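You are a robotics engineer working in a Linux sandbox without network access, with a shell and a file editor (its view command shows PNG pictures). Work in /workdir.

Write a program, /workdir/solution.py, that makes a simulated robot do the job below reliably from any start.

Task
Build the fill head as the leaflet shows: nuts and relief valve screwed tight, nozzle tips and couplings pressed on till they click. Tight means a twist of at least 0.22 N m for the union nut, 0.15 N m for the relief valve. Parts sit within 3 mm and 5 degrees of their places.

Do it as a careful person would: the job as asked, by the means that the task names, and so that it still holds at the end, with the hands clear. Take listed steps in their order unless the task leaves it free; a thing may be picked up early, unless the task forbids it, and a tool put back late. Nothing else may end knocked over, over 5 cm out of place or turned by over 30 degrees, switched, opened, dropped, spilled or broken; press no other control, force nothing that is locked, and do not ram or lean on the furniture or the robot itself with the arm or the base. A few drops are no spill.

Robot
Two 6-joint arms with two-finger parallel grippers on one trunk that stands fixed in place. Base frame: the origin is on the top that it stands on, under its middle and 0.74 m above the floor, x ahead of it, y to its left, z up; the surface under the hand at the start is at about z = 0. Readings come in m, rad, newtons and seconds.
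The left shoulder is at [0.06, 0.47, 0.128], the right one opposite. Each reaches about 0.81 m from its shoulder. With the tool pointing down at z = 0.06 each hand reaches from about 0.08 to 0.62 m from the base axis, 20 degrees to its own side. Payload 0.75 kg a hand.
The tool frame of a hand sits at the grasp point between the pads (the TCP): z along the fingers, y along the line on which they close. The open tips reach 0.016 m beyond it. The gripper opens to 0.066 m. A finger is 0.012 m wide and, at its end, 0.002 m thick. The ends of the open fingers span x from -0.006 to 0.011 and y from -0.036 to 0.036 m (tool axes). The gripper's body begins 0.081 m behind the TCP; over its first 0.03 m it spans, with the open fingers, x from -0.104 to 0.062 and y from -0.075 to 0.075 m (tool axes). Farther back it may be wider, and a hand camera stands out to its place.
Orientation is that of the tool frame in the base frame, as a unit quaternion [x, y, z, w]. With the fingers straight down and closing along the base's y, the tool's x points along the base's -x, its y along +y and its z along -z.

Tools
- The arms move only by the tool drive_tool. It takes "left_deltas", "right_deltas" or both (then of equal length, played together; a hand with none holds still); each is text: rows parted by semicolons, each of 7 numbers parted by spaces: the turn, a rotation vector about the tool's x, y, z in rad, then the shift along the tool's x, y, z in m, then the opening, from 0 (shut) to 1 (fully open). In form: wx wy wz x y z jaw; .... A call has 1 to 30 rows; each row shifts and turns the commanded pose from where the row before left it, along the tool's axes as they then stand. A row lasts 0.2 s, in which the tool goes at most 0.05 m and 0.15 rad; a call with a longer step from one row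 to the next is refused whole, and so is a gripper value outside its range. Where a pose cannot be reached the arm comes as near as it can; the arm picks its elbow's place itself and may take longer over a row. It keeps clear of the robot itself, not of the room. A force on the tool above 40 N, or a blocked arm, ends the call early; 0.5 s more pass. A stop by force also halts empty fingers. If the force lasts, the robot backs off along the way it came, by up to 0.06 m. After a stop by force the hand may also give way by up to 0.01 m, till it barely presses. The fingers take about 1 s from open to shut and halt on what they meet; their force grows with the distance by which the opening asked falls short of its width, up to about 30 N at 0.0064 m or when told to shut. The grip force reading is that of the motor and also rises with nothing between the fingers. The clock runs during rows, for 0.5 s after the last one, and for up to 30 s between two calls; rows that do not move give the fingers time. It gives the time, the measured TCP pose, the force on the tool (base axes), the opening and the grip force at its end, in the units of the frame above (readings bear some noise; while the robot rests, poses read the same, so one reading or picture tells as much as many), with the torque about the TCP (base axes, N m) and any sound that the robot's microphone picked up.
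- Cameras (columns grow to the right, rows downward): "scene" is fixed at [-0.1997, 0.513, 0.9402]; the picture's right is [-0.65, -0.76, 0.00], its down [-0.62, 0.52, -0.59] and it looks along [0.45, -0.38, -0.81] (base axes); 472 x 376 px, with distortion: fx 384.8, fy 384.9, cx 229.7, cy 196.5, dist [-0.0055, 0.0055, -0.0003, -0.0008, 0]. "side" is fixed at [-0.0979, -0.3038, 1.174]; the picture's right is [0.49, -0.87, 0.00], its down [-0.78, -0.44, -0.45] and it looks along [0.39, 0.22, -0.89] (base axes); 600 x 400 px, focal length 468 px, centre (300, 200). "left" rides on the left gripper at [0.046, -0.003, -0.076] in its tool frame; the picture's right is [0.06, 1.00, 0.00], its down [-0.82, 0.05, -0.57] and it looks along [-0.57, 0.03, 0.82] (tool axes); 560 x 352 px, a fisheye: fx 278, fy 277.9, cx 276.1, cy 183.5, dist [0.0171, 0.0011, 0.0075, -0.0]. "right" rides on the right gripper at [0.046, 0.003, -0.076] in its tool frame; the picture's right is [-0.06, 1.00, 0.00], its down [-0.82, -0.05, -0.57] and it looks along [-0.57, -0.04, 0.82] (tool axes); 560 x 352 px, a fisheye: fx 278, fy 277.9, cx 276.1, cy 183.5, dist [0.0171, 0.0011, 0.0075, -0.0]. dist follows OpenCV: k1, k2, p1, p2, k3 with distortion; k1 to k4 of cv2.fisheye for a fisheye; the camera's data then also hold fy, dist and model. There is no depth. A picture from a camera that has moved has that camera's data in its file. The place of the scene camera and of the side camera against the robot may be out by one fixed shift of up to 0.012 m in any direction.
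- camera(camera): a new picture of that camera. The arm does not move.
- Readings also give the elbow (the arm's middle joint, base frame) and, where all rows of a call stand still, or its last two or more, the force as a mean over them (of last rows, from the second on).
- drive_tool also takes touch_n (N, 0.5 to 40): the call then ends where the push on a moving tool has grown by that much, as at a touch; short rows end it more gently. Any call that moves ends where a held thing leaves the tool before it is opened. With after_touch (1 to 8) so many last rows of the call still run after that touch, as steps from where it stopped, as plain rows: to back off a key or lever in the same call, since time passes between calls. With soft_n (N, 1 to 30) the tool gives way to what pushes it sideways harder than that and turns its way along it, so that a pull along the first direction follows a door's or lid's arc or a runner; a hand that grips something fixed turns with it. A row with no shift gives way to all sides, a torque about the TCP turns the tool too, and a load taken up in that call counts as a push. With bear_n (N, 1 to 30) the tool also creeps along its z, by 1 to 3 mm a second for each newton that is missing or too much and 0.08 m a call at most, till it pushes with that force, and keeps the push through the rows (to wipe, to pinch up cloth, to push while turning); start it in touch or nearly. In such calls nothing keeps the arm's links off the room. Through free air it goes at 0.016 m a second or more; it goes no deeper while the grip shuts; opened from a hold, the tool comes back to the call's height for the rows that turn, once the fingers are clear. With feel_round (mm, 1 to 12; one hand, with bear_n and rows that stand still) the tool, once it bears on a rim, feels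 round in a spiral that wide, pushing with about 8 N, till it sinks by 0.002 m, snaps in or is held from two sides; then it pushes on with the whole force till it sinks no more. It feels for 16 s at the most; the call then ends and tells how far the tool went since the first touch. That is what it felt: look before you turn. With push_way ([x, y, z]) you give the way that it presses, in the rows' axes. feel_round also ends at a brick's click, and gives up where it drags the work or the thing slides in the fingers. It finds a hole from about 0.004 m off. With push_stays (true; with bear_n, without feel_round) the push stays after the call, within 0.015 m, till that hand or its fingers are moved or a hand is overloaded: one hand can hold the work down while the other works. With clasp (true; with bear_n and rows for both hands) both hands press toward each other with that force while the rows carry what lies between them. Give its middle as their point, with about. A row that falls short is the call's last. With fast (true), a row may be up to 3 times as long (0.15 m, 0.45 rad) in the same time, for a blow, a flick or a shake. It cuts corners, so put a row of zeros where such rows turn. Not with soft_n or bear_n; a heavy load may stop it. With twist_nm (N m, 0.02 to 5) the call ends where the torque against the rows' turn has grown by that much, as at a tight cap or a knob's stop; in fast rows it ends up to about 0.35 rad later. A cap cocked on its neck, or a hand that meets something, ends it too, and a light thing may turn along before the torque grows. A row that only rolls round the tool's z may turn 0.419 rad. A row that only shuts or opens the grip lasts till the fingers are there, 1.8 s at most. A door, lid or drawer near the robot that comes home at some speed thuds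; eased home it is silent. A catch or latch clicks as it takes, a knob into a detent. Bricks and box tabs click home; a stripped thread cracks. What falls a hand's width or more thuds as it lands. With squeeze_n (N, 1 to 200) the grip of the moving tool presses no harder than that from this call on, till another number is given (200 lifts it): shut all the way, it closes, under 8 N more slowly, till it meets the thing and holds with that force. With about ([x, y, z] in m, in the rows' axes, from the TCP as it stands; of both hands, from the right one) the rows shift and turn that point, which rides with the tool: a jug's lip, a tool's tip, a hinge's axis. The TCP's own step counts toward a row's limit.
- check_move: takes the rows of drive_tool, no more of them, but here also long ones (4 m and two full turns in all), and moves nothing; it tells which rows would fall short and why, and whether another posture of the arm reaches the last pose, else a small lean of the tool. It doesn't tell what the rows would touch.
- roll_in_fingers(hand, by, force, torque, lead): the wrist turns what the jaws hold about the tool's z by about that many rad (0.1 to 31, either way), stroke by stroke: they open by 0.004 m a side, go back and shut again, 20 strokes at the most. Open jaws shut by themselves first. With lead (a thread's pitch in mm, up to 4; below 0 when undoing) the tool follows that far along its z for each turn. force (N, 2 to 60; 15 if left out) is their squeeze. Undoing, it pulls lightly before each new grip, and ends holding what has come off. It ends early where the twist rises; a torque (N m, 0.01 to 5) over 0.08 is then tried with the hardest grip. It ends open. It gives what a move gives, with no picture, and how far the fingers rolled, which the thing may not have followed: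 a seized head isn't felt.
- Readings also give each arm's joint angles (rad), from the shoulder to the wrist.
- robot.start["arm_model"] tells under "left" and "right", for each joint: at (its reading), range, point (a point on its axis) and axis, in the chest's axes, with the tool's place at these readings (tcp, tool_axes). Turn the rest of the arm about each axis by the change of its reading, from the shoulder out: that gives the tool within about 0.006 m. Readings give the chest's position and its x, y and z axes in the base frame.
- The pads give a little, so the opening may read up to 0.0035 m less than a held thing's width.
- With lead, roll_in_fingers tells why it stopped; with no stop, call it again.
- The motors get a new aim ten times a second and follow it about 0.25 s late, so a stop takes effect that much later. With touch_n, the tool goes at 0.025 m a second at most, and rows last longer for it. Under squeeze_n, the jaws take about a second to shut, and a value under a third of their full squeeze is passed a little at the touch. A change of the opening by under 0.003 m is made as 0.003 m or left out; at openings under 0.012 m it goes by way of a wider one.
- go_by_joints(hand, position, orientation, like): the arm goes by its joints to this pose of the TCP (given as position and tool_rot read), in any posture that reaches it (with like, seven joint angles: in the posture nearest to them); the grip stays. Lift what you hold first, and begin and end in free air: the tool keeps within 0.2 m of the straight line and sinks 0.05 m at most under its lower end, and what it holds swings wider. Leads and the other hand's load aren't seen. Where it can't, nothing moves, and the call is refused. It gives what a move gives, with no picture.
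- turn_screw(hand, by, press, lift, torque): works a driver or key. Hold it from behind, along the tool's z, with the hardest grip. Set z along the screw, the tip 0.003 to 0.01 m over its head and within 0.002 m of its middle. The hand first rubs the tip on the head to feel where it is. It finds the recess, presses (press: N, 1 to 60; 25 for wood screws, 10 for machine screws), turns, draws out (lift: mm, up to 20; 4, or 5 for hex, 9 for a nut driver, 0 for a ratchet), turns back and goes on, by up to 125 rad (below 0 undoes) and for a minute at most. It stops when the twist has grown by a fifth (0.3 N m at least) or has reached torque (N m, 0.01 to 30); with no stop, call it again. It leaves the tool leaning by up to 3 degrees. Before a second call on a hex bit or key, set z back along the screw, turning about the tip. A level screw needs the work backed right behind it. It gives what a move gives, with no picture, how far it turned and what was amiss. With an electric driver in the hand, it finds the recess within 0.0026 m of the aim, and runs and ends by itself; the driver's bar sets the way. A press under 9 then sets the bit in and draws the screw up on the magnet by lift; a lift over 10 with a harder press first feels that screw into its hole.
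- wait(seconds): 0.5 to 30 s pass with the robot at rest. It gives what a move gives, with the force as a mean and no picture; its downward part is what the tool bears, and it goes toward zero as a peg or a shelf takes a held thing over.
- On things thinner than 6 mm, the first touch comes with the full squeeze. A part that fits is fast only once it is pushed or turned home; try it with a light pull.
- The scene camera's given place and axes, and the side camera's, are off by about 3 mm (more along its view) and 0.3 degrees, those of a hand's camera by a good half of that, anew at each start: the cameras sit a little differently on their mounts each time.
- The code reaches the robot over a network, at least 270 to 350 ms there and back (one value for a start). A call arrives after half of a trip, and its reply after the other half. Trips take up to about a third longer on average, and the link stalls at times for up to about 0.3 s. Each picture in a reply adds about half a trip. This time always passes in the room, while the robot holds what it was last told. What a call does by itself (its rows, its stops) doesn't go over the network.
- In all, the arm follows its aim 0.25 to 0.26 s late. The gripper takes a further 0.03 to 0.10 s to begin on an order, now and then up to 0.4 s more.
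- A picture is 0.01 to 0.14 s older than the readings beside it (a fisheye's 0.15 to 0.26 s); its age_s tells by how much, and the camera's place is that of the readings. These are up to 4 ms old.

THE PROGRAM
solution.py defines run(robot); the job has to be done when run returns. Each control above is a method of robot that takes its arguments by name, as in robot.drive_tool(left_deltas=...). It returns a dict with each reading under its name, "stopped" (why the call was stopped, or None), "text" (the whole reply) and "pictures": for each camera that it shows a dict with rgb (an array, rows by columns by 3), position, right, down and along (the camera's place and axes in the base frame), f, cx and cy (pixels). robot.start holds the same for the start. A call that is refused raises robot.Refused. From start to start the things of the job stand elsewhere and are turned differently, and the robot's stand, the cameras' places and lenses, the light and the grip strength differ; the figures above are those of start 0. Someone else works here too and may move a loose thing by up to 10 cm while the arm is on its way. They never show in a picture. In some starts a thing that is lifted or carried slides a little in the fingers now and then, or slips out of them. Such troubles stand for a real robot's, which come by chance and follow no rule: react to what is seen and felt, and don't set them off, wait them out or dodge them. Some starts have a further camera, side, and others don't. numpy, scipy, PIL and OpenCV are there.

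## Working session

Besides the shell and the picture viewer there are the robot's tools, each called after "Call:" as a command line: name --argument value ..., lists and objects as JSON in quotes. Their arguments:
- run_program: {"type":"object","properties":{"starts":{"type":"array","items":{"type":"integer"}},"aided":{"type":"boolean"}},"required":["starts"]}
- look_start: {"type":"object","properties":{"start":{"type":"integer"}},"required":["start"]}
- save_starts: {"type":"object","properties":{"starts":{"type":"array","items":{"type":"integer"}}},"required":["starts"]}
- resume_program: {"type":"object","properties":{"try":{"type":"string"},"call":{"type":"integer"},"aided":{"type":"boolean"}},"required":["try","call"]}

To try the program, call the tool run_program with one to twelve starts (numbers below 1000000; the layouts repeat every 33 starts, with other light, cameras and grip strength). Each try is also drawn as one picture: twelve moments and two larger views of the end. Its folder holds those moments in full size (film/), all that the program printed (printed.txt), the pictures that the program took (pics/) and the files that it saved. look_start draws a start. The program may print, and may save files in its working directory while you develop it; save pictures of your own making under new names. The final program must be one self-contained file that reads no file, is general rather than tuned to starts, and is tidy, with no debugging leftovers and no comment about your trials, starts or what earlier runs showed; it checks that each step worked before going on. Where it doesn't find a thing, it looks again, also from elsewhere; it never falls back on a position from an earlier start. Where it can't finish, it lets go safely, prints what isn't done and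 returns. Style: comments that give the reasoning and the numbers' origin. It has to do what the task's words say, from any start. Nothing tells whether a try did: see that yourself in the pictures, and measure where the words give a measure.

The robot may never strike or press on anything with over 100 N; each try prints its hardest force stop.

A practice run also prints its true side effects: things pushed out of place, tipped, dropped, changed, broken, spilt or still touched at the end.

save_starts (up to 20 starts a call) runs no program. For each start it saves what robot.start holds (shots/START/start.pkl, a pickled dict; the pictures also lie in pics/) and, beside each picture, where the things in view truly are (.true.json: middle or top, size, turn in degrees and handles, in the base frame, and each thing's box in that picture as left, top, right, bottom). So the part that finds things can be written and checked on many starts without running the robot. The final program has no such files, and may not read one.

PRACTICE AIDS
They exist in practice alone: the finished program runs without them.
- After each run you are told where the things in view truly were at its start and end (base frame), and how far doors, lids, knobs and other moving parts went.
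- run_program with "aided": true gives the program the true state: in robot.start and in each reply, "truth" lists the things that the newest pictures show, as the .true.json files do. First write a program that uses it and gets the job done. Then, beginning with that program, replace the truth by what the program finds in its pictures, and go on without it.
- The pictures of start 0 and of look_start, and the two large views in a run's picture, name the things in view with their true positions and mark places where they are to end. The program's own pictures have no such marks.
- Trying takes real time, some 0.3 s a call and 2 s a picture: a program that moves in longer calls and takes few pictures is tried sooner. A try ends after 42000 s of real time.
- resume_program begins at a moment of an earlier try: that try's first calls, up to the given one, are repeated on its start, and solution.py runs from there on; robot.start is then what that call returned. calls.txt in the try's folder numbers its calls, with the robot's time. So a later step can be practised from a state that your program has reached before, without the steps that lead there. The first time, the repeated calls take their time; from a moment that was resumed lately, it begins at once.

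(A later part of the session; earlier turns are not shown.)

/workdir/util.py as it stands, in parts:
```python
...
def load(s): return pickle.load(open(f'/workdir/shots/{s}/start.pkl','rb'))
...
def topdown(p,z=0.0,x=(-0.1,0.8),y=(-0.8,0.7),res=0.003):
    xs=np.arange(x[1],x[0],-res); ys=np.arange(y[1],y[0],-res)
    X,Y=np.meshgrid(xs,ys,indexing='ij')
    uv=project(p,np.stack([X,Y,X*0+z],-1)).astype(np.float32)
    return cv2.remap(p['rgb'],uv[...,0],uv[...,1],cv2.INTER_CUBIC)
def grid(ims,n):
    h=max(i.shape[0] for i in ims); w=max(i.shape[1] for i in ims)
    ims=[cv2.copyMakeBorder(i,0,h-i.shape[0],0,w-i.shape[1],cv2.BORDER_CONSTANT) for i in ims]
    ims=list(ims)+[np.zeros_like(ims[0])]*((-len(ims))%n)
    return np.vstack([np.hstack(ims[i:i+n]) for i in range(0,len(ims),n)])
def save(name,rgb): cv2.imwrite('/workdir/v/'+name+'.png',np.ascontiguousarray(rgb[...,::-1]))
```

```bash
cd /workdir; python3 -c "
from util import *
ims=[]
for s in range(40):
    st=load(s); P=st['pictures']
    print(s, np.round(P['scene']['position'],2), np.round(P['side']['position'],2) if 'side' in P else None, P['side']['rgb'].shape, round(P['side']['f']), np.round(st['left_position'],2), np.round(st['right_position'],2), st['arm_model']['left']['point'][1],st['arm_model']['right']['point'][1])
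    im=topdown(P['side'],0.01).copy(); cv2.putText(im,str(s),(5,20),0,0.7,(255,255,0),2); ims.append(im)
save('m1',grid(ims[:16],4)); save('m2',grid(ims[16:36],4))
"
```

```text
0 [-0.2   0.51  0.94] [-0.1  -0.3   1.17] (400, 600, 3) 468 [0.32 0.47 0.33] [ 0.4  -0.47  0.2 ] [0.06, 0.47, 0.0] [0.06, -0.47, 0.0]
1 [ 0.6  -1.15  0.83] [ 0.07 -0.05  1.09] (400, 600, 3) 509 [0.43 0.39 0.24] [ 0.34 -0.08  0.24] [0.06, 0.47, 0.0] [0.06, -0.47, 0.0]
2 [ 0.61 -0.83  0.83] [-0.08 -1.1   1.06] (400, 600, 3) 550 [0.28 0.21 0.33] [ 0.28 -0.08  0.28] [0.06, 0.47, 0.0] [0.06, -0.47, 0.0]
3 [-0.11 -0.48  0.95] [0.06 0.16 1.1 ] (400, 600, 3) 397 [0.38 0.31 0.27] [ 0.35 -0.04  0.24] [0.06, 0.47, 0.0] [0.06, -0.47, 0.0]
4 [-0.56 -0.93  0.85] [-0.05 -0.28  1.14] (400, 600, 3) 431 [0.38 0.44 0.28] [ 0.4  -0.47  0.2 ] [0.06, 0.47, 0.0] [0.06, -0.47, 0.0]
5 [-0.31 -0.79  1.19] [ 0.15 -0.13  1.18] (400, 600, 3) 420 [0.39 0.43 0.3 ] [ 0.4  -0.59  0.22] [0.06, 0.47, 0.0] [0.06, -0.47, 0.0]
6 [-0.13 -0.61  0.91] [0.27 0.2  1.43] (400, 600, 3) 550 [0.34 0.11 0.24] [ 0.33 -0.14  0.24] [0.06, 0.47, 0.0] [0.06, -0.47, 0.0]
7 [-0.41 -0.83  1.06] [ 0.01 -0.02  1.14] (400, 600, 3) 482 [0.36 0.41 0.32] [ 0.4  -0.47  0.2 ] [0.06, 0.47, 0.0] [0.06, -0.47, 0.0]
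8 [-0.22 -0.67  0.83] [-0.05 -0.05  1.17] (400, 600, 3) 491 [0.3  0.37 0.31] [ 0.4  -0.47  0.21] [0.06, 0.47, 0.0] [0.06, -0.47, 0.0]
9 [-0.16  0.9   1.06] [ 0.01 -0.24  1.16] (400, 600, 3) 485 [0.39 0.3  0.26] [ 0.29 -0.03  0.24] [0.06, 0.47, 0.0] [0.06, -0.47, 0.0]
10 [ 0.31 -1.07  0.89] [-0.15  0.06  1.44] (400, 600, 3) 550 [0.38 0.45 0.24] [ 0.29 -0.01  0.24] [0.06, 0.47, 0.0] [0.06, -0.47, 0.0]
11 [ 0.56 -0.71  0.63] [0.1  0.22 1.03] (400, 600, 3) 422 [0.35 0.38 0.3 ] [ 0.35 -0.04  0.24] [0.06, 0.47, 0.0] [0.06, -0.47, 0.0]
12 [-0.17 -0.61  0.86] [-0.23 -0.26  1.39] (400, 600, 3) 550 [0.28 0.21 0.29] [ 0.35 -0.04  0.24] [0.06, 0.47, 0.0] [0.06, -0.47, 0.0]
13 [ 0.65 -0.55  0.94] [-0.15 -0.79  1.21] (400, 600, 3) 550 [0.35 0.22 0.24] [ 0.33 -0.12  0.24] [0.06, 0.47, 0.0] [0.06, -0.47, 0.0]
14 [-0.1  -1.04  0.99] [-0.09 -0.15  1.1 ] (400, 600, 3) 497 [0.29 0.3  0.33] [ 0.4  -0.47  0.2 ] [0.06, 0.47, 0.0] [0.06, -0.47, 0.0]
15 [-0.32  0.52  0.78] [-0.14 -0.18  1.47] (400, 600, 3) 550 [0.37 0.32 0.24] [ 0.35 -0.04  0.24] [0.06, 0.47, 0.0] [0.06, -0.47, 0.0]
16 [-0.24 -0.71  0.89] [-0.22 -0.13  1.48] (400, 600, 3) 550 [0.32 0.16 0.24] [ 0.34 -0.11  0.24] [0.06, 0.47, 0.0] [0.06, -0.47, 0.0]
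17 [-0.21  0.44  0.91] [ 0.   -0.18  1.13] (400, 600, 3) 480 [0.34 0.41 0.32] [ 0.4  -0.47  0.2 ] [0.06, 0.47, 0.0] [0.06, -0.47, 0.0]
18 [-0.1   0.85  1.09] [-0.04 -0.11  1.15] (400, 600, 3) 451 [0.43 0.4  0.24] [ 0.4  -0.61  0.22] [0.06, 0.47, 0.0] [0.06, -0.47, 0.0]
19 [-0.42 -0.86  1.24] [-0.04 -0.25  1.23] (400, 600, 3) 474 [0.3  0.18 0.24] [ 0.37 -0.66  0.22] [0.06, 0.47, 0.0] [0.06, -0.47, 0.0]
20 [ 0.67 -0.7   0.97] [-0.01 -0.38  1.17] (400, 600, 3) 430 [0.35 0.23 0.24] [ 0.37 -0.67  0.22] [0.06, 0.47, 0.0] [0.06, -0.47, 0.0]
21 [-0.21 -1.17  0.91] [-0.   -0.12  1.2 ] (400, 600, 3) 486 [0.27 0.23 0.31] [ 0.35 -0.04  0.23] [0.06, 0.47, 0.0] [0.06, -0.47, 0.0]
22 [-0.22 -1.    0.93] [ 0.07 -0.22  1.13] (400, 600, 3) 413 [0.27 0.32 0.36] [ 0.4  -0.47  0.2 ] [0.06, 0.47, 0.0] [0.06, -0.47, 0.0]
23 [-0.05 -0.73  0.9 ] [-0.08 -0.16  1.12] (400, 600, 3) 504 [0.29 0.2  0.27] [ 0.29 -0.01  0.24] [0.06, 0.47, 0.0] [0.06, -0.47, 0.0]
24 [-0.27 -0.94  1.04] [-0.03 -0.39  1.42] (400, 600, 3) 550 [0.31 0.28 0.33] [ 0.29 -0.02  0.24] [0.06, 0.47, 0.0] [0.06, -0.47, 0.0]
25 [-0.33  0.52  0.74] [ 0.06 -0.33  1.08] (400, 600, 3) 437 [0.29 0.2  0.3 ] [ 0.35 -0.08  0.24] [0.06, 0.47, 0.0] [0.06, -0.47, 0.0]
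26 [-0.21 -0.45  0.92] [-0.29 -0.03  1.4 ] (400, 600, 3) 550 [0.28 0.37 0.3 ] [ 0.4  -0.47  0.2 ] [0.06, 0.47, 0.0] [0.06, -0.47, 0.0]
27 [-0.42 -0.89  1.02] [-0.08  0.17  1.15] (400, 600, 3) 493 [0.33 0.35 0.29] [ 0.4  -0.47  0.2 ] [0.06, 0.47, 0.0] [0.06, -0.47, 0.0]
28 [-0.42 -0.54  0.71] [-0.17  0.06  1.09] (400, 600, 3) 468 [0.33 0.4  0.32] [ 0.4  -0.47  0.2 ] [0.06, 0.47, 0.0] [0.06, -0.47, 0.0]
29 [-0.28 -0.82  1.18] [-0.26 -0.06  1.41] (400, 600, 3) 550 [0.32 0.15 0.24] [ 0.33 -0.13  0.26] [0.06, 0.47, 0.0] [0.06, -0.47, 0.0]
30 [-0.2   0.43  0.95] [-0.07 -0.25  1.45] (400, 600, 3) 550 [0.4  0.36 0.24] [ 0.4  -0.47  0.2 ] [0.06, 0.47, 0.0] [0.06, -0.47, 0.0]
31 [-0.26 -0.79  1.29] [ 0.02 -0.23  1.18] (400, 600, 3) 496 [0.3  0.2  0.31] [ 0.34 -0.09  0.24] [0.06, 0.47, 0.0] [0.06, -0.47, 0.0]
32 [-0.36  0.87  0.98] [0.44 0.26 1.14] (400, 600, 3) 469 [0.31 0.29 0.31] [ 0.29 -0.02  0.24] [0.06, 0.47, 0.0] [0.06, -0.47, 0.0]
33 [-0.31  0.41  0.88] [ 0.02 -0.22  1.2 ] (400, 600, 3) 423 [0.36 0.38 0.3 ] [ 0.4  -0.47  0.2 ] [0.06, 0.47, 0.0] [0.06, -0.47, 0.0]
34 [ 0.55 -0.8   0.73] [-0.04 -0.72  0.73] (400, 600, 3) 402 [0.35 0.24 0.24] [ 0.35 -0.05  0.24] [0.06, 0.47, 0.0] [0.06, -0.47, 0.0]
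35 [-0.46 -0.93  0.99] [ 0.07 -0.2   1.17] (400, 600, 3) 487 [0.4  0.32 0.24] [ 0.35 -0.06  0.24] [0.06, 0.47, 0.0] [0.06, -0.47, 0.0]
36 [0.   0.68 0.76] [ 0.04 -0.16  1.11] (400, 600, 3) 455 [0.39 0.28 0.24] [ 0.35 -0.06  0.24] [0.06, 0.47, 0.0] [0.06, -0.47, 0.0]
37 [-0.11 -0.5   1.02] [0.03 0.21 1.19] (400, 600, 3) 439 [0.39 0.42 0.26] [ 0.4  -0.47  0.2 ] [0.06, 0.47, 0.0] [0.06, -0.47, 0.0]
38 [-0.31 -0.99  0.92] [ 0.17 -0.01  1.16] (400, 600, 3) 503 [0.38 0.36 0.24] [ 0.4  -0.47  0.2 ] [0.06, 0.47, 0.0] [0.06, -0.47, 0.0]
39 [-0.35 -0.75  1.16] [0.5  0.16 1.42] (400, 600, 3) 550 [0.28 0.09 0.27] [ 0.32 -0.15  0.24] [0.06, 0.47, 0.0] [0.06, -0.47, 0.0]
```

View /workdir/v/m1.png

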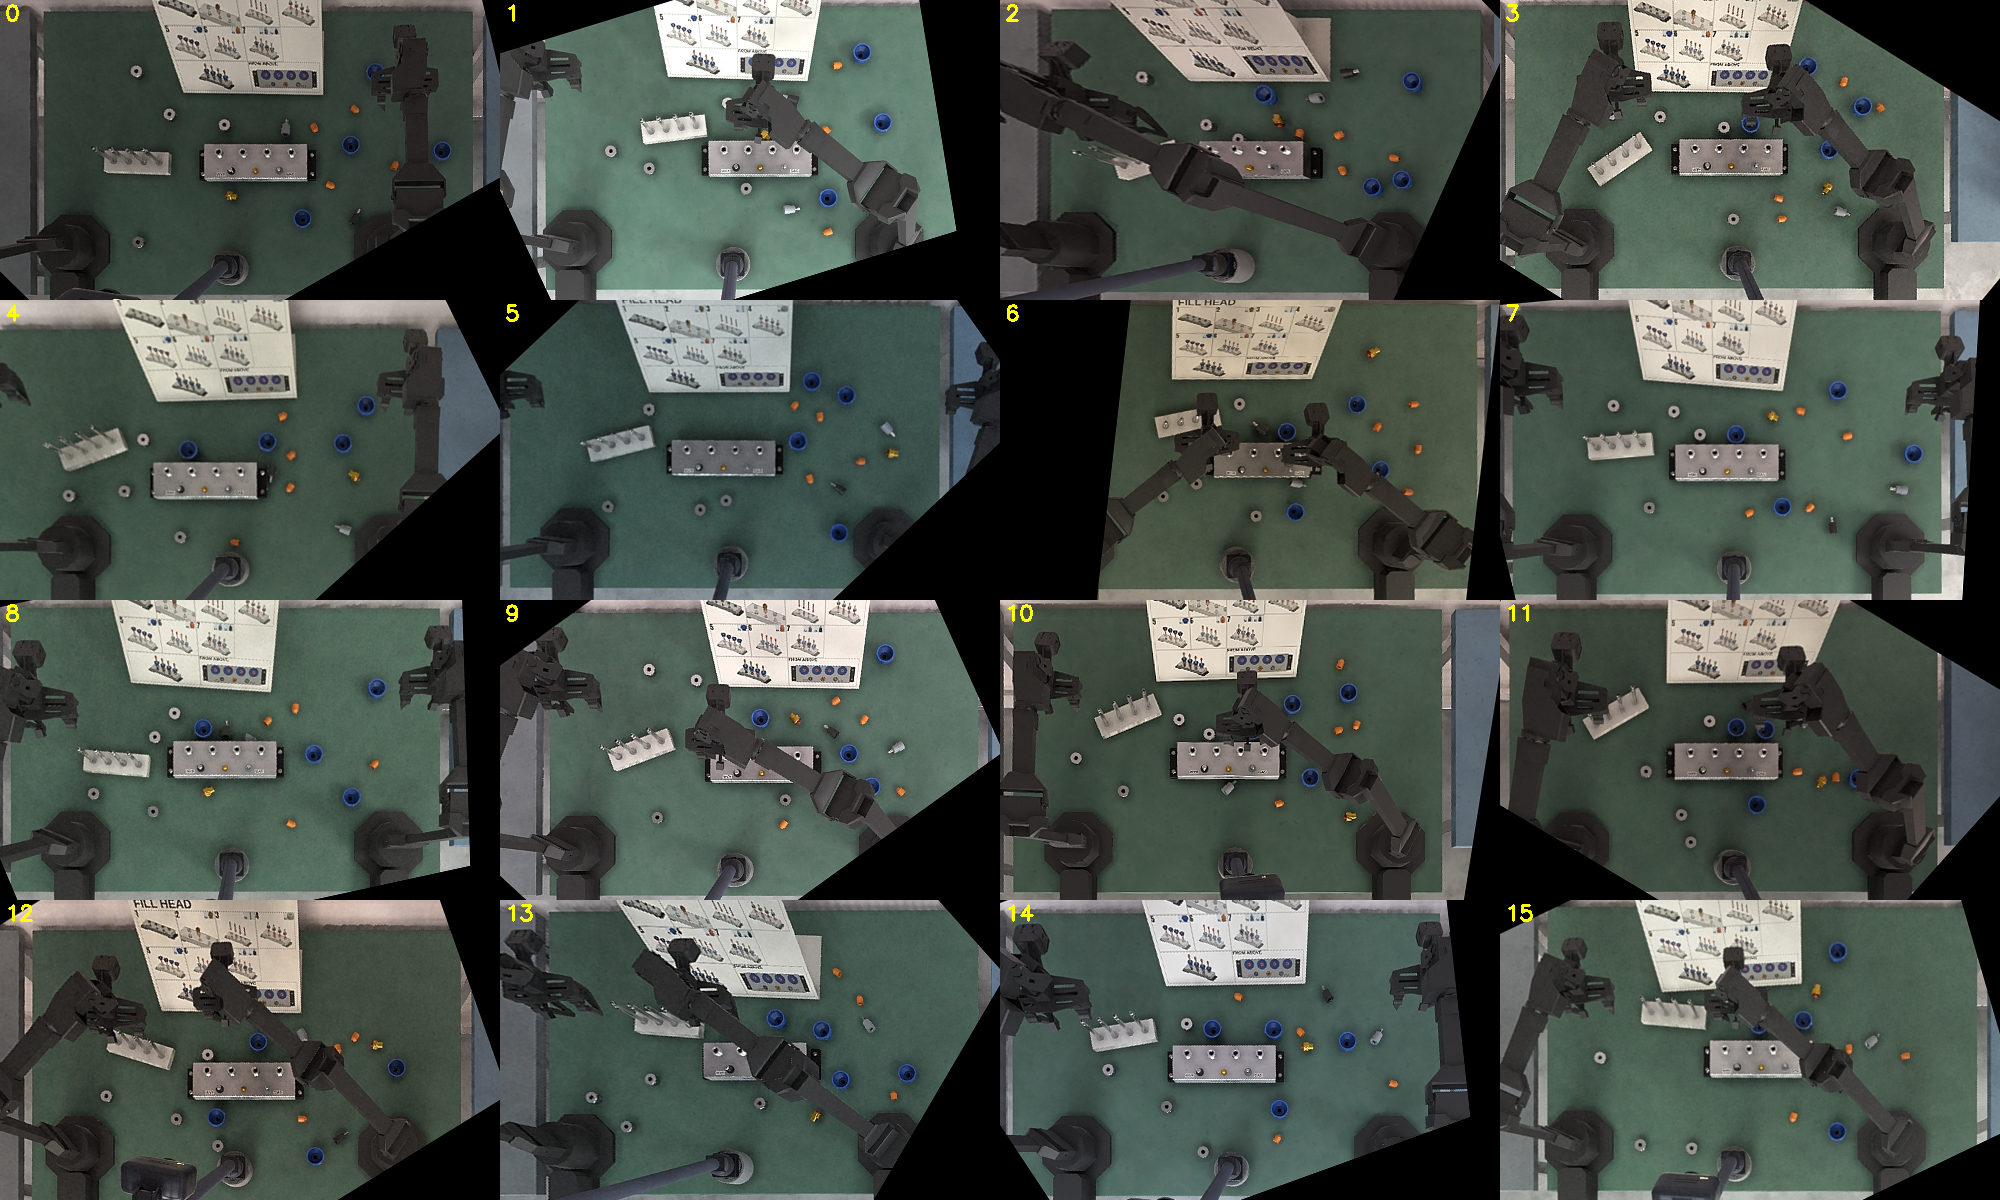

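```bash
cd /workdir; cat > base0.py <<'E'
import numpy as np, pickle, time
from scipy.spatial.transform import Rotation as Rot
DOWN=np.array([[-1,0,0],[0,1,0],[0,0,-1.]])
def Rz(a): return Rot.from_euler('z',a,degrees=True).as_matrix()
def Ry(a): return Rot.from_euler('y',a,degrees=True).as_matrix()
def Rx(a): return Rot.from_euler('x',a,degrees=True).as_matrix()
class Arm:
    def __init__(s,robot,name):
        s.r=robot; s.n=name; s.take(robot.start); s.p=s.mp.copy(); s.R=s.mR.copy(); s.jaw=1.0
    def take(s,o):
        s.o=o; s.mp=np.array(o[s.n+'_position']); s.mR=Rot.from_quat(o[s.n+'_tool_rot']).as_matrix()
    def rows(s,p,R,jaw,v=0.04,w=0.12):
        rv=Rot.from_matrix(s.R.T@R).as_rotvec()
        n=int(max(1,np.ceil(np.linalg.norm(p-s.p)/v),np.ceil(np.linalg.norm(rv)/w)))
        out=[]; Rc=s.R.copy()
        for i in range(n):
            d=Rc.T@((p-s.p)/n)
            out.append(list(rv/n)+list(d)+[jaw]); Rc=Rc@Rot.from_rotvec(rv/n).as_matrix()
        return out
    def go(s,p,R=None,jaw=None,hold=0,v=0.04,w=0.12,**kw):
        p=np.array(p,float); R=s.R if R is None else R; jaw=s.jaw if jaw is None else jaw
        rows=s.rows(p,R,jaw,v,w)+[[0]*6+[jaw]]*hold
        for i in range(0,len(rows),30):
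            o=s.r.drive_tool(**{s.n+'_deltas':';'.join(' '.join('%.6f'%x for x in r) for r in rows[i:i+30])},**kw)
        s.p=p; s.R=R; s.jaw=jaw; s.take(o)
        print(s.n,'t',o['t'],'cmd',np.round(p,4),'err mm',np.round((s.mp-p)*1e3,1),'deg',np.round(np.degrees(Rot.from_matrix(s.mR@R.T).as_rotvec()),1),'F',o[s.n+'_force'],o['stopped'],list(o.get('pictures',{})))
        return o
E
cat base0.py > solution.py; cat >> solution.py <<'E'
def run(robot):
    import os; print(os.getcwd(), os.listdir('.'), [m for m in dir(robot) if not m.startswith('_')])
    a=Arm(robot,'right'); log=[]
    def shot(c='right'):
        o=robot.camera(camera=c); log.append(o); return o
    o=a.go([0.33,-0.3,0.25],DOWN); print(o['text']); print(o.keys())
    o=a.go([0.33,-0.06,0.25],Ry(-20)@DOWN); o=shot(); print(o['text']); print(o.keys())
    for y in (-0.19,-0.09,0.01,0.1):
        a.go([0.47,y,0.16],Ry(-15)@DOWN); shot()
        a.go([0.42,y,0.16],Ry(-15)@DOWN)
    a.go([0.42,-0.17,0.16],Ry(-15)@DOWN)
    a.go([0.47,-0.17,0.08],Ry(-10)@DOWN); shot()
    a.go([0.42,-0.17,0.16],DOWN)
    a.go([0.33,-0.06,0.16],DOWN); shot()
    a.go([0.33,-0.06,0.10],DOWN); shot()
    a.go([0.27,-0.0,0.10],DOWN); shot()
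    a.go([0.24,0.0,0.05],DOWN); shot()
    a.go([0.24,0.0,0.12],DOWN)
    a.go([0.42,-0.2,0.12],DOWN)
    a.go([0.42,-0.2,0.05],DOWN); shot()
    a.go([0.42,-0.2,0.12],DOWN,0.0,hold=5); shot()
    pickle.dump(log,open('log.pkl','wb'))
E
```

```text
(no output)
```

Call:
run_program --starts '[0]' --aided true

```text
start 0: the program ran to its end; ended at 40 s after 33 calls; force stops 0; side effects: none; picture: runs/003_start0/film.png
truly, at the start (base frame, m): fill tube middle [0.319, 0.345, 0.066], turned -92.0 degrees; can bell middle [0.364, -0.358, 0.015], turned 137.0 degrees; fill tube middle [0.318, 0.3, 0.066], turned -92.0 degrees; can bell middle [0.578, -0.431, 0.015], turned -54.0 degrees; fill tube middle [0.316, 0.256, 0.066], turned -92.0 degrees; can bell middle [0.346, -0.628, 0.015], turned -25.0 degrees; fill tube middle [0.314, 0.211, 0.066], turned -92.0 degrees; can bell middle [0.146, -0.215, 0.015], turned 42.0 degrees; union nut middle [0.078, 0.276, 0.009], turned -59.0 degrees; nozzle tip middle [0.31, -0.492, 0.009], turned -25.0 degrees; union nut middle [0.428, 0.018, 0.009], turned -163.0 degrees; nozzle tip middle [0.421, -0.251, 0.009], turned -155.0 degrees; union nut middle [0.587, 0.28, 0.009], turned 36.0 degrees; nozzle tip middle [0.25, -0.299, 0.009], turned -113.0 degrees; union nut middle [0.459, 0.182, 0.009], turned -136.0 degrees; nozzle tip middle [0.476, -0.373, 0.009], turned -123.0 degrees
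truly, at the end (base frame, m): fill tube middle [0.319, 0.345, 0.066], turned -92.0 degrees; can bell middle [0.364, -0.358, 0.015], turned 137.0 degrees; fill tube middle [0.318, 0.3, 0.066], turned -92.0 degrees; can bell middle [0.578, -0.431, 0.015], turned -54.0 degrees; fill tube middle [0.316, 0.256, 0.066], turned -92.0 degrees; can bell middle [0.346, -0.628, 0.015], turned -25.0 degrees; fill tube middle [0.314, 0.211, 0.066], turned -92.0 degrees; can bell middle [0.146, -0.215, 0.015], turned 42.0 degrees; union nut middle [0.078, 0.276, 0.009], turned -59.0 degrees; nozzle tip middle [0.31, -0.492, 0.009], turned -25.0 degrees; union nut middle [0.428, 0.018, 0.009], turned -163.0 degrees; nozzle tip middle [0.421, -0.251, 0.009], turned -155.0 degrees; union nut middle [0.587, 0.28, 0.009], turned 36.0 degrees; nozzle tip middle [0.25, -0.299, 0.009], turned -113.0 degrees; union nut middle [0.459, 0.182, 0.009], turned -136.0 degrees; nozzle tip middle [0.476, -0.373, 0.009], turned -123.0 degrees
, 'right_gripper_width', 'right_grip_force', 'right_joint angles', 'right_elbow', "right joints allow a turn about the tool's z of", 'chest position', 'chest axes', 'truth', 'pictures'])
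right t 3.7 cmd [ 0.33 -0.06  0.25] err mm [-0.8 -2.2 -3.3] deg [-1.  -0.   0.3] F [-5.0, -10.5, -6.4] None []
taken
dict_keys(['stopped', 'text', 'taken', 'truth', 'pictures'])
right t 6.5 cmd [ 0.47 -0.19  0.16] err mm [0.8 1.  6.6] deg [-0.3 -0.7 -0. ] F [1.4, 2.3, 4.3] None []
right t 8.4 cmd [ 0.42 -0.19  0.16] err mm [  2.4  -1.  -11. ] deg [-1.6  1.  -0.1] F [8.4, 7.4, 1.2] None []
right t 9.9 cmd [ 0.47 -0.09  0.16] err mm [-0.7 -3.3 -1.7] deg [-0.7  0.1  0. ] F [-9.4, -10.0, -4.1] None []
right t 11.7 cmd [ 0.42 -0.09  0.16] err mm [  2.6   0.2 -17.3] deg [-2.1  1.1 -0. ] F [9.0, 10.8, 2.0] None []
right t 13.3 cmd [0.47 0.01 0.16] err mm [-15.7 -35.2  -2.3] deg [-0.7 -0.1 -0.3] F [-3.0, -5.4, 0.0] None []
right t 15.1 cmd [0.42 0.01 0.16] err mm [-14.4 -32.7 -19.8] deg [-2.1  0.7 -0. ] F [10.1, 16.5, 2.3] None []
right t 16.3 cmd [0.47 0.1  0.16] err mm [ -52.1 -100.8   -3.6] deg [-1.  -0.1 -0.2] F [-6.1, -9.3, -2.9] None []
right t 18.1 cmd [0.42 0.1  0.16] err mm [-50.  -97.1 -18.8] deg [-2.1  0.6 -0. ] F [9.4, 17.5, 3.9] None []
right t 20.3 cmd [ 0.42 -0.17  0.16] err mm [-52.3 -97.   -6.2] deg [-1.2  0.5 -0.2] F [7.5, 5.3, 0.7] None []
right t 21.8 cmd [ 0.47 -0.17  0.08] err mm [ -56.3 -101.1    1.4] deg [-0.7  0.1  0.1] F [-7.5, -4.0, -1.2] None []
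right t 23.8 cmd [ 0.42 -0.17  0.16] err mm [ -52.3 -100.9  -11.4] deg [-1.3  0.9 -0.2] F [-0.3, -0.5, -5.4] None []
right t 25.6 cmd [ 0.33 -0.06  0.16] err mm [ -52.8 -102.2   -1.5] deg [-0.7 -0.2  0. ] F [-4.7, -6.7, -3.2] None []
right t 27.5 cmd [ 0.33 -0.06  0.1 ] err mm [-51.1 -99.    4.6] deg [-0.1 -0.6  0.2] F [1.5, 1.6, 3.6] None []
right t 29.4 cmd [ 0.27 -0.    0.1 ] err mm [ -50.9 -103.1   -2.2] deg [-0.6 -0.3  0. ] F [-3.9, -8.8, -1.5] None []
right t 31.1 cmd [0.24 0.   0.05] err mm [-49.2 -99.5   3.2] deg [-0.1 -0.6  0. ] F [1.0, 2.5, 3.5] None []
right t 32.9 cmd [0.24 0.   0.12] err mm [ -51.8 -104.   -15.5] deg [-2.3  0.   0. ] F [0.0, -1.3, -5.6] None []
right t 35.1 cmd [ 0.42 -0.2   0.12] err mm [ -55.8 -100.5   -1.8] deg [-0.6  0.   0. ] F [-5.6, -3.3, -1.4] None []
right t 36.4 cmd [ 0.42 -0.2   0.05] err mm [-50.8 -99.4   5.6] deg [-0.1 -0.7  0. ] F [0.7, 1.1, 4.0] None []
right t 39.2 cmd [ 0.42 -0.2   0.12] err mm [ -54.5 -101.7   -9.6] deg [-1.3  1.3  0. ] F [1.3, -0.7, -5.0] None []
```

```bash
cd /workdir; ls runs runs/003_start0 runs/003_start0/pics; head -c 2500 runs/003_start0/printed.txt; head -c 1200 runs/003_start0/calls.txt
```

```text
runs:
003_start0

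runs/003_start0:
calls.txt
film
film.png
log.pkl
pics
printed.txt
solution.py

runs/003_start0/pics:
000_left.json
000_left.png
000_right.json
000_right.png
000_scene.json
000_scene.png
000_side.json
000_side.png
003_right.json
003_right.png
006_right.json
006_right.png
009_right.json
009_right.png
013_right.json
013_right.png
016_right.json
016_right.png
021_right.json
021_right.png
025_right.json
025_right.png
027_right.json
027_right.png
030_right.json
030_right.png
032_right.json
032_right.png
037_right.json
037_right.png
039_right.json
039_right.png
/workdir/runs/003_start0 ['.link', 'solution.py', 'printed.txt', 'pics'] ['Refused', 'start']
right t 1.7 cmd [ 0.33 -0.3   0.25] err mm [ 1.  -1.3 -3.8] deg [-0.6  0.3  0.1] F [-4.6, -2.0, -4.8] None []
t: 1.7
left_position: [0.3154, 0.4725, 0.3312]
left_tool_rot: [0.002, 1.0, -0.001, -0.003]
left_force: [1.2, 0.2, 2.1]
left_moment: [-0.02, 0.05, -0.01]
left_gripper_width: 0.0661
left_grip_force: 0.1
left_joint angles: [-0.01, -0.283, 0.0, 1.52, 0.002, 1.913, -0.014]
left_elbow: [0.0329, 0.4703, 0.4328]
right_position: [0.331, -0.3013, 0.2462]
right_tool_rot: [-0.001, 1.0, -0.005, -0.003]
right_force: [-4.6, -2.0, -4.8]
right_moment: [0.13, -0.14, 0.01]
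right_gripper_width: 0.0661
right_grip_force: 0.0
right_joint angles: [0.56, -0.126, 0.0, 1.653, -0.005, 1.623, 0.557]
right_elbow: [0.0781, -0.4579, 0.433]
right joints allow a turn about the tool's z of: [2.443, -3.491]
chest position: [-0.0, 0.0001, 0.1281]
chest axes: [[1.0, 0.0, 0.0], [0.0, 1.0, 0.0], [0.0, 0.0, 1.0]]
dict_keys(['stopped', 'text', 't', 'left_position', 'left_tool_rot', 'left_force', 'left_moment', 'left_gripper_width', 'left_grip_force', 'left_joint angles', 'left_elbow', 'right_position', 'right_tool_rot', 'right_force', 'right_moment', 'right_gripper_width', 'right_grip_force', 'right_joint angles', 'right_elbow', "right joints allow a turn about the tool's z of", 'chest position', 'chest axes', 'truth', 'pictures'])
right t 3.7 cmd [ 0.33 -0.06  0.25] err mm [-0.8 -2.2 -3.3] deg [-1.  -0.   0.3] F [-5.0, -10.5, -6.4] None []
taken
dict_keys(['stopped', 'text', 'taken', 'truth', 'pictures'])
right t 6.5 cmd [ 0.47 -0.19  0.16] err mm [0.8 1.  6.6] deg [-0.3 -0.7 -0. ] F [1.4, 2.3, 4.3] None []
right t 8.4 cmd [ 0.42 -0.19  0.16] err mm [  2.4  -1.  -11. ] deg [-1.6  1.  -0.1] F [8.4, 7.4, 1.2] None []
right t 9.9 cmd [ 0.47 -0.09  0.16] err mm [-0.7 -3.3 -1.7] deg [-0.7  0.1  0. ] F [-9.4, -10.0, -4.1] None []
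right t 11.7 cmd [ 0.42 -0.09  0.16] err mm [  2.6   0.2 -17.3] deg [-2.1  1.1 -0. ] F [9.0, 10.8, 2.0] None []
right t 13.3 cmd [0.47 0.01 0.16] err mm [-15.7 -35.2  -2.3] deg [-0.7 -0.1 -0.3] F [-3.0, -5.4, 0.0] None []
right t 15.1 cmd [0.42 0.01 0.16] err mm [-14.4 -32.7 -19.8] deg [-2.1  0.7 -0. ] F [10.1, 16.5, 2.3] None []
right t 16.3 cmd [0.47 0.1  0.16] err mm [ -52.1 -100.8   -3.6] deg [-1.  -0.1 -0.2] F [-6.1, -9.3, -2.9] None []
right t 18.1 cmd [0.42 0.1  0.16] err mm [-50.  -97.1 -18.8] deg [-2.1  0.6 -0. ] F [9.4, 17.5, 3.9] None []
right t 20.3 cmd [ 0.42 -0.11 1.7 s drive_tool
2 3.7 s drive_tool
3 4.1 s camera
4 6.5 s drive_tool
5 6.8 s camera
6 8.4 s drive_tool
7 9.9 s drive_tool
8 10.2 s camera
9 11.7 s drive_tool
10 13.3 s drive_tool
11 13.6 s camera
12 15.1 s drive_tool
13 16.3 s drive_tool
14 16.6 s camera
15 18.1 s drive_tool
16 20.3 s drive_tool
17 21.8 s drive_tool
18 22.2 s camera
19 23.8 s drive_tool
20 25.6 s drive_tool
21 26.0 s camera
22 27.5 s drive_tool
23 27.8 s camera
24 29.4 s drive_tool
25 29.8 s camera
26 31.1 s drive_tool
27 31.5 s camera
28 32.9 s drive_tool
29 35.1 s drive_tool
30 36.4 s drive_tool
31 36.7 s camera
32 39.2 s drive_tool
33 39.6 s camera
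```

```bash
cd /workdir; python3 -c "
from util import *
d='runs/003_start0/pics/'
ims=[cv2.imread(d+n+'_right.png')[...,::-1] for n in ['003','006','009','013']]
save('m',grid([cv2.resize(np.ascontiguousarray(i[::-1,::-1]),None,fx=1.7,fy=1.7,interpolation=cv2.INTER_CUBIC) for i in ims],2))
ims=[cv2.imread(d+n+'_right.png')[...,::-1] for n in ['016','021','025','027','030','032','037','039']]
save('m2',grid(ims,3))
"
```

```text
(no output)
```

View /workdir/v/m.png

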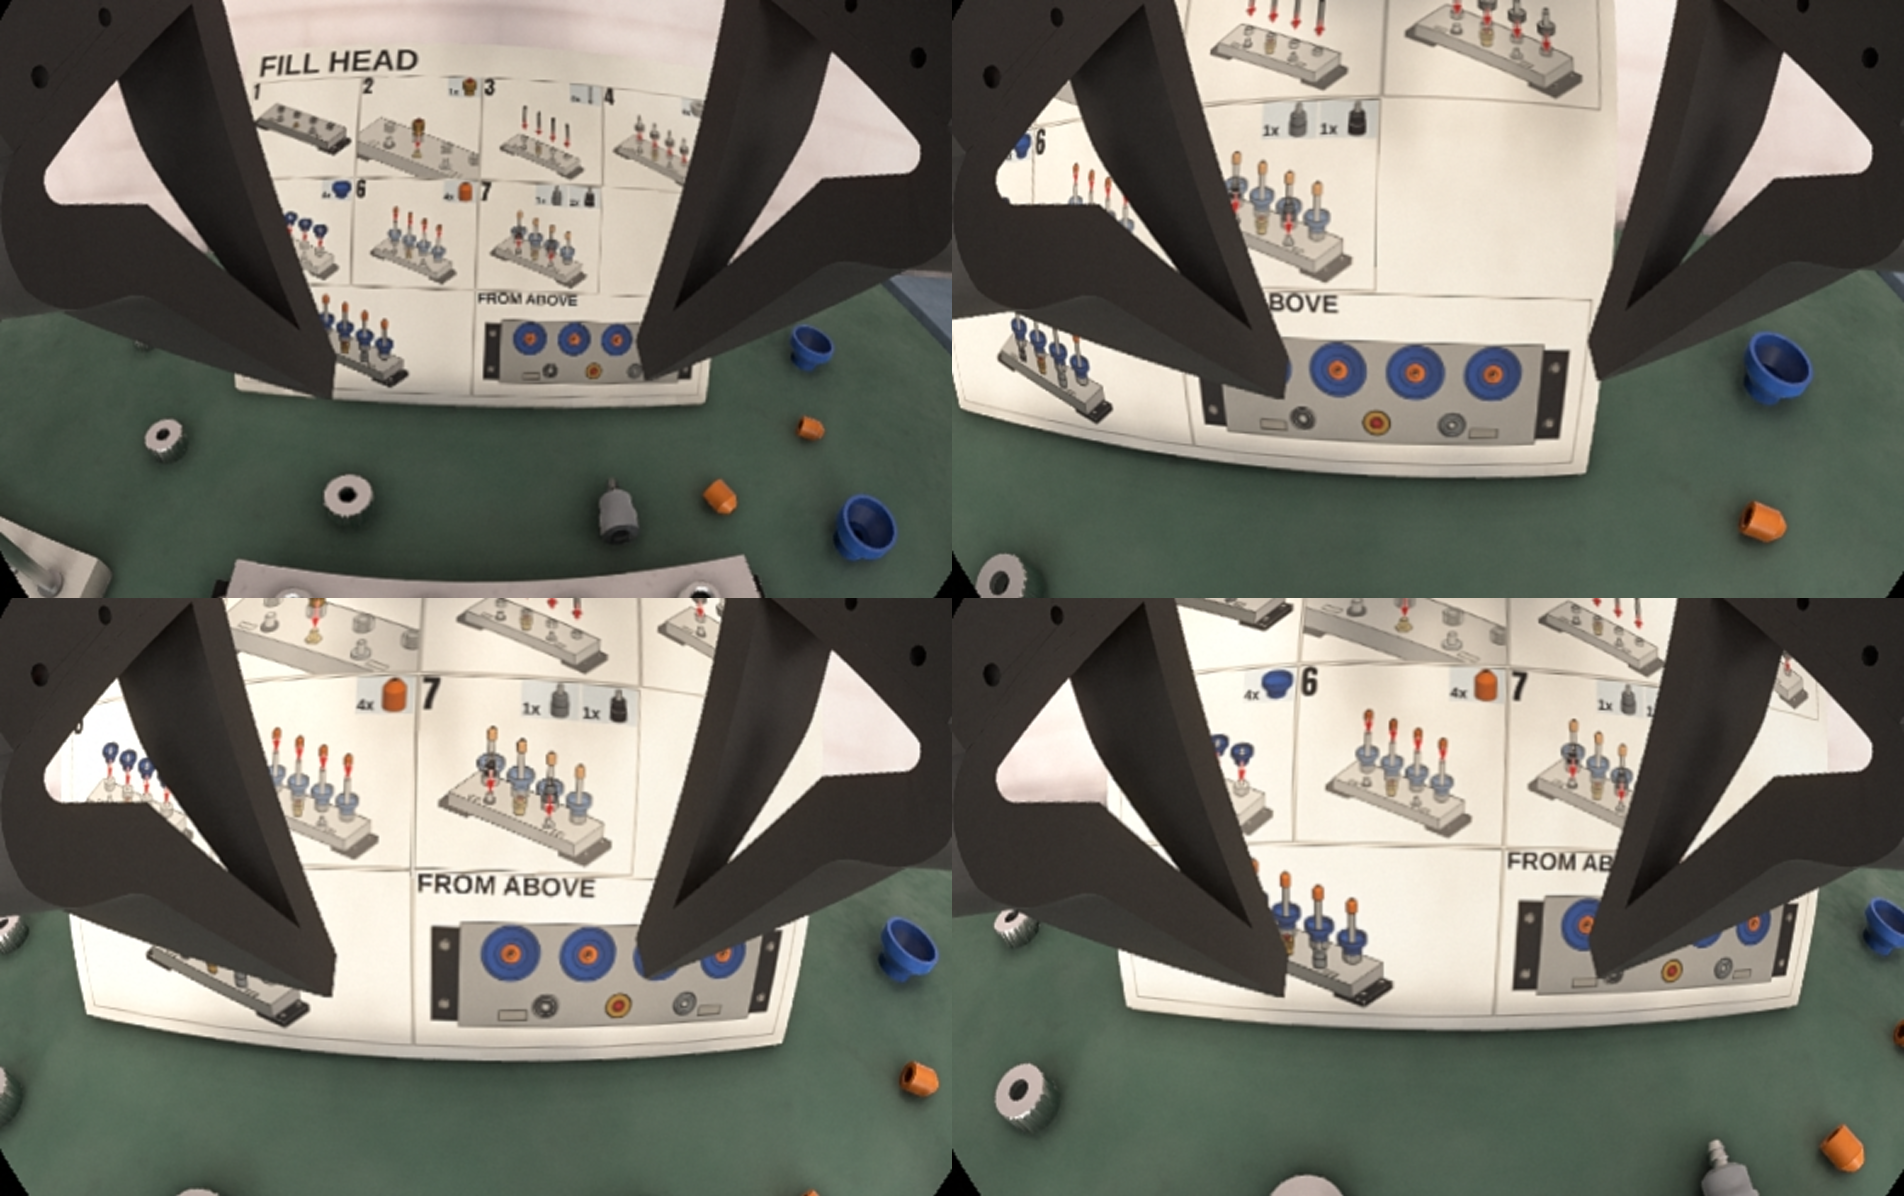

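View /workdir/v/m2.png

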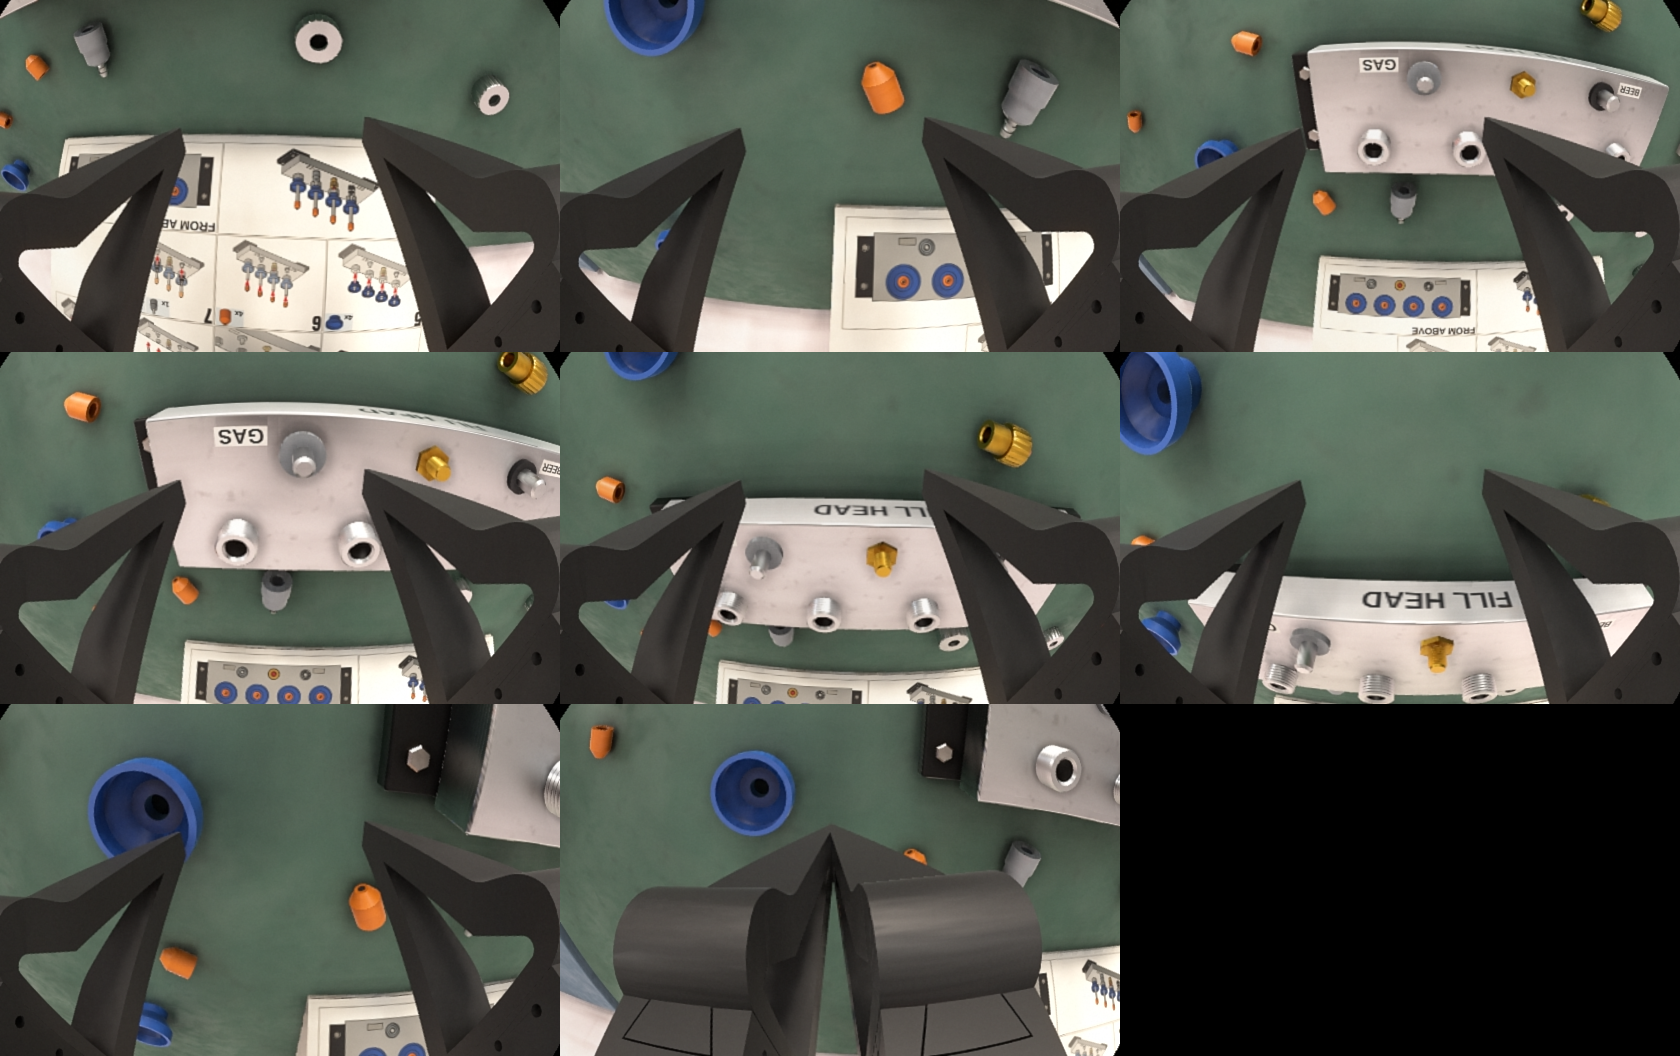

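```bash
cd /workdir
cat > kin0.py <<'E'
import numpy as np, pickle, time
from scipy.spatial.transform import Rotation as Rot
DOWN=np.array([[-1,0,0],[0,1,0],[0,0,-1.]])
def rz(a): c,s=np.cos(a),np.sin(a); return np.array([[c,-s,0],[s,c,0],[0,0,1.]])
def ry(a): c,s=np.cos(a),np.sin(a); return np.array([[c,0,s],[0,1,0],[-s,0,c]])
def rx(a): c,s=np.cos(a),np.sin(a); return np.array([[1,0,0],[0,c,-s],[0,s,c]])
SH={'left':np.array([0.06,0.47,0.128]),'right':np.array([0.06,-0.47,0.128])}
UP=np.array([0.05955,0,0.3]); FORE=0.3; HAND=0.1997
def qread(o,n):
    q=np.array(o[n+'_joint angles'])[[0,1,3,4,5,6]]
    return q*([-1,1,1,-1,1,-1] if n=='left' else 1)
def fk(n,q):
    R1=rz(q[0])@ry(q[1]); e=SH[n]+R1@UP
    R2=R1@ry(q[2]); w=e+R2[:,2]*FORE
    R=R2@rz(q[3])@ry(q[4])@rz(q[5])
    return w+R[:,2]*HAND,R
def jac(n,q):
    R0=rz(q[0]); R1=R0@ry(q[1]); e=SH[n]+R1@UP
    R2=R1@ry(q[2]); w=e+R2[:,2]*FORE; R3=R2@rz(q[3]); R4=R3@ry(q[4]); p=w+R4[:,2]*HAND
    ax=[np.array([0,0,1.]),R0[:,1],R0[:,1],R2[:,2],R3[:,1],R4[:,2]]; pt=[SH[n],SH[n],e,w,w,w]
    return np.array([np.r_[np.cross(a,p-c),a] for a,c in zip(ax,pt)]).T
def ik(n,p,R,near=None):
    w=p-R[:,2]*HAND-SH[n]; q0=np.arctan2(w[1],w[0]); r=np.hypot(w[0],w[1]); d=np.linalg.norm(w)
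    L=np.linalg.norm(UP); b=np.arctan2(UP[0],UP[2])
    c=(d*d-L*L-FORE**2)/(2*L*FORE)
    if abs(c)>1: return None
    e=np.arccos(c); q1=np.arctan2(r,w[2])-np.arctan2(FORE*np.sin(e),L+FORE*c)-b; q2=e+b
    M=(rz(q0)@ry(q1+q2)).T@R
    q4=np.arccos(np.clip(M[2,2],-1,1)); q3=np.arctan2(M[1,2],M[0,2]); q5=np.arctan2(M[2,1],-M[2,0])
    return np.array([q0,q1,q2,q3,q4,q5])
class Arm:
    def __init__(s,robot,name,log):
        s.r=robot; s.n=name; s.log=log; s.take(robot.start); s.p=s.mp.copy(); s.R=s.mR.copy(); s.jaw=1.0; s.qc=ik(name,s.p,s.R)
    def take(s,o):
        s.o=o; s.mp=np.array(o[s.n+'_position']); s.mR=Rot.from_quat(o[s.n+'_tool_rot']).as_matrix(); s.q=ik(s.n,s.mp,s.mR)
    def goq(s,q,jaw=None,hold=0,v=0.04,w=0.12,**kw):
        jaw=s.jaw if jaw is None else jaw
        p,R=fk(s.n,q); n=1
        while True:
            rows=[]; pc,Rc=s.p,s.R
            for i in range(1,n+1):
                pn,Rn=fk(s.n,s.qc+(q-s.qc)*i/n)
                rows.append(np.r_[Rot.from_matrix(Rc.T@Rn).as_rotvec(),Rc.T@(pn-pc),jaw]); pc,Rc=pn,Rn
            if max(np.linalg.norm(r[:3]) for r in rows)<w and max(np.linalg.norm(r[3:6]) for r in rows)<v: break
            n+=1
        rows+=[[0]*6+[jaw]]*hold
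        for i in range(0,len(rows),30):
            o=s.r.drive_tool(**{s.n+'_deltas':';'.join(' '.join('%.7f'%x for x in r) for r in rows[i:i+30])},**kw)
        s.p=p; s.R=R; s.jaw=jaw; s.qc=np.array(q); s.take(o)
        s.log.append(dict(kind='move',arm=s.n,qc=s.qc,n=len(rows),o={k:v for k,v in o.items() if k!='truth'}))
        if o['stopped'] or not o['text'].startswith('t:'): print(o['stopped'],o['text'][:300])
        return o
    def go(s,p,R,**kw):
        q=ik(s.n,np.array(p,float),R)
        if q is None: print('no ik',p); return None
        return s.goq(q,**kw)
    def shot(s,c=None,tag=''):
        o=s.r.camera(camera=c or s.n); s.log.append(dict(kind='pic',arm=s.n,cam=c or s.n,pic=o['pictures'][c or s.n],o=s.o,qc=s.qc,truth=o.get('truth'),tag=tag)); return o
E
cat kin0.py > solution.py; cat >> solution.py <<'E'
def run(robot):
    log=[]; rng=np.random.default_rng(0)
    for n,sg in (('right',-1),('left',1)):
        a=Arm(robot,n,log)
        for p,tilt in (([0.35,sg*0.3,0.22],0),([0.33,sg*0.06,0.2],0.0),([0.3,sg*0.1,0.22],-0.9)):
            az=np.arctan2(p[1]-sg*0.47,p[0]-0.06)
            a.go(p,rz(az)@ry(tilt)@DOWN); q0=a.qc.copy()
            for k in range(3): a.goq(q0)
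            for d in [0.004]*8+[-0.004]*16+[0.002]*20+[-0.03,0.03,-0.05,0.02]:
                a.goq(a.qc+d*np.array([1,1,1,1,1,1]))
            for k in range(15):
                a.goq(q0+rng.normal(0,0.025,6),hold=int(rng.integers(0,3)))
        a.go([0.3,sg*0.47,0.25],DOWN)
    pickle.dump(log,open('log.pkl','wb'))
E
```

```text
(no output)
```

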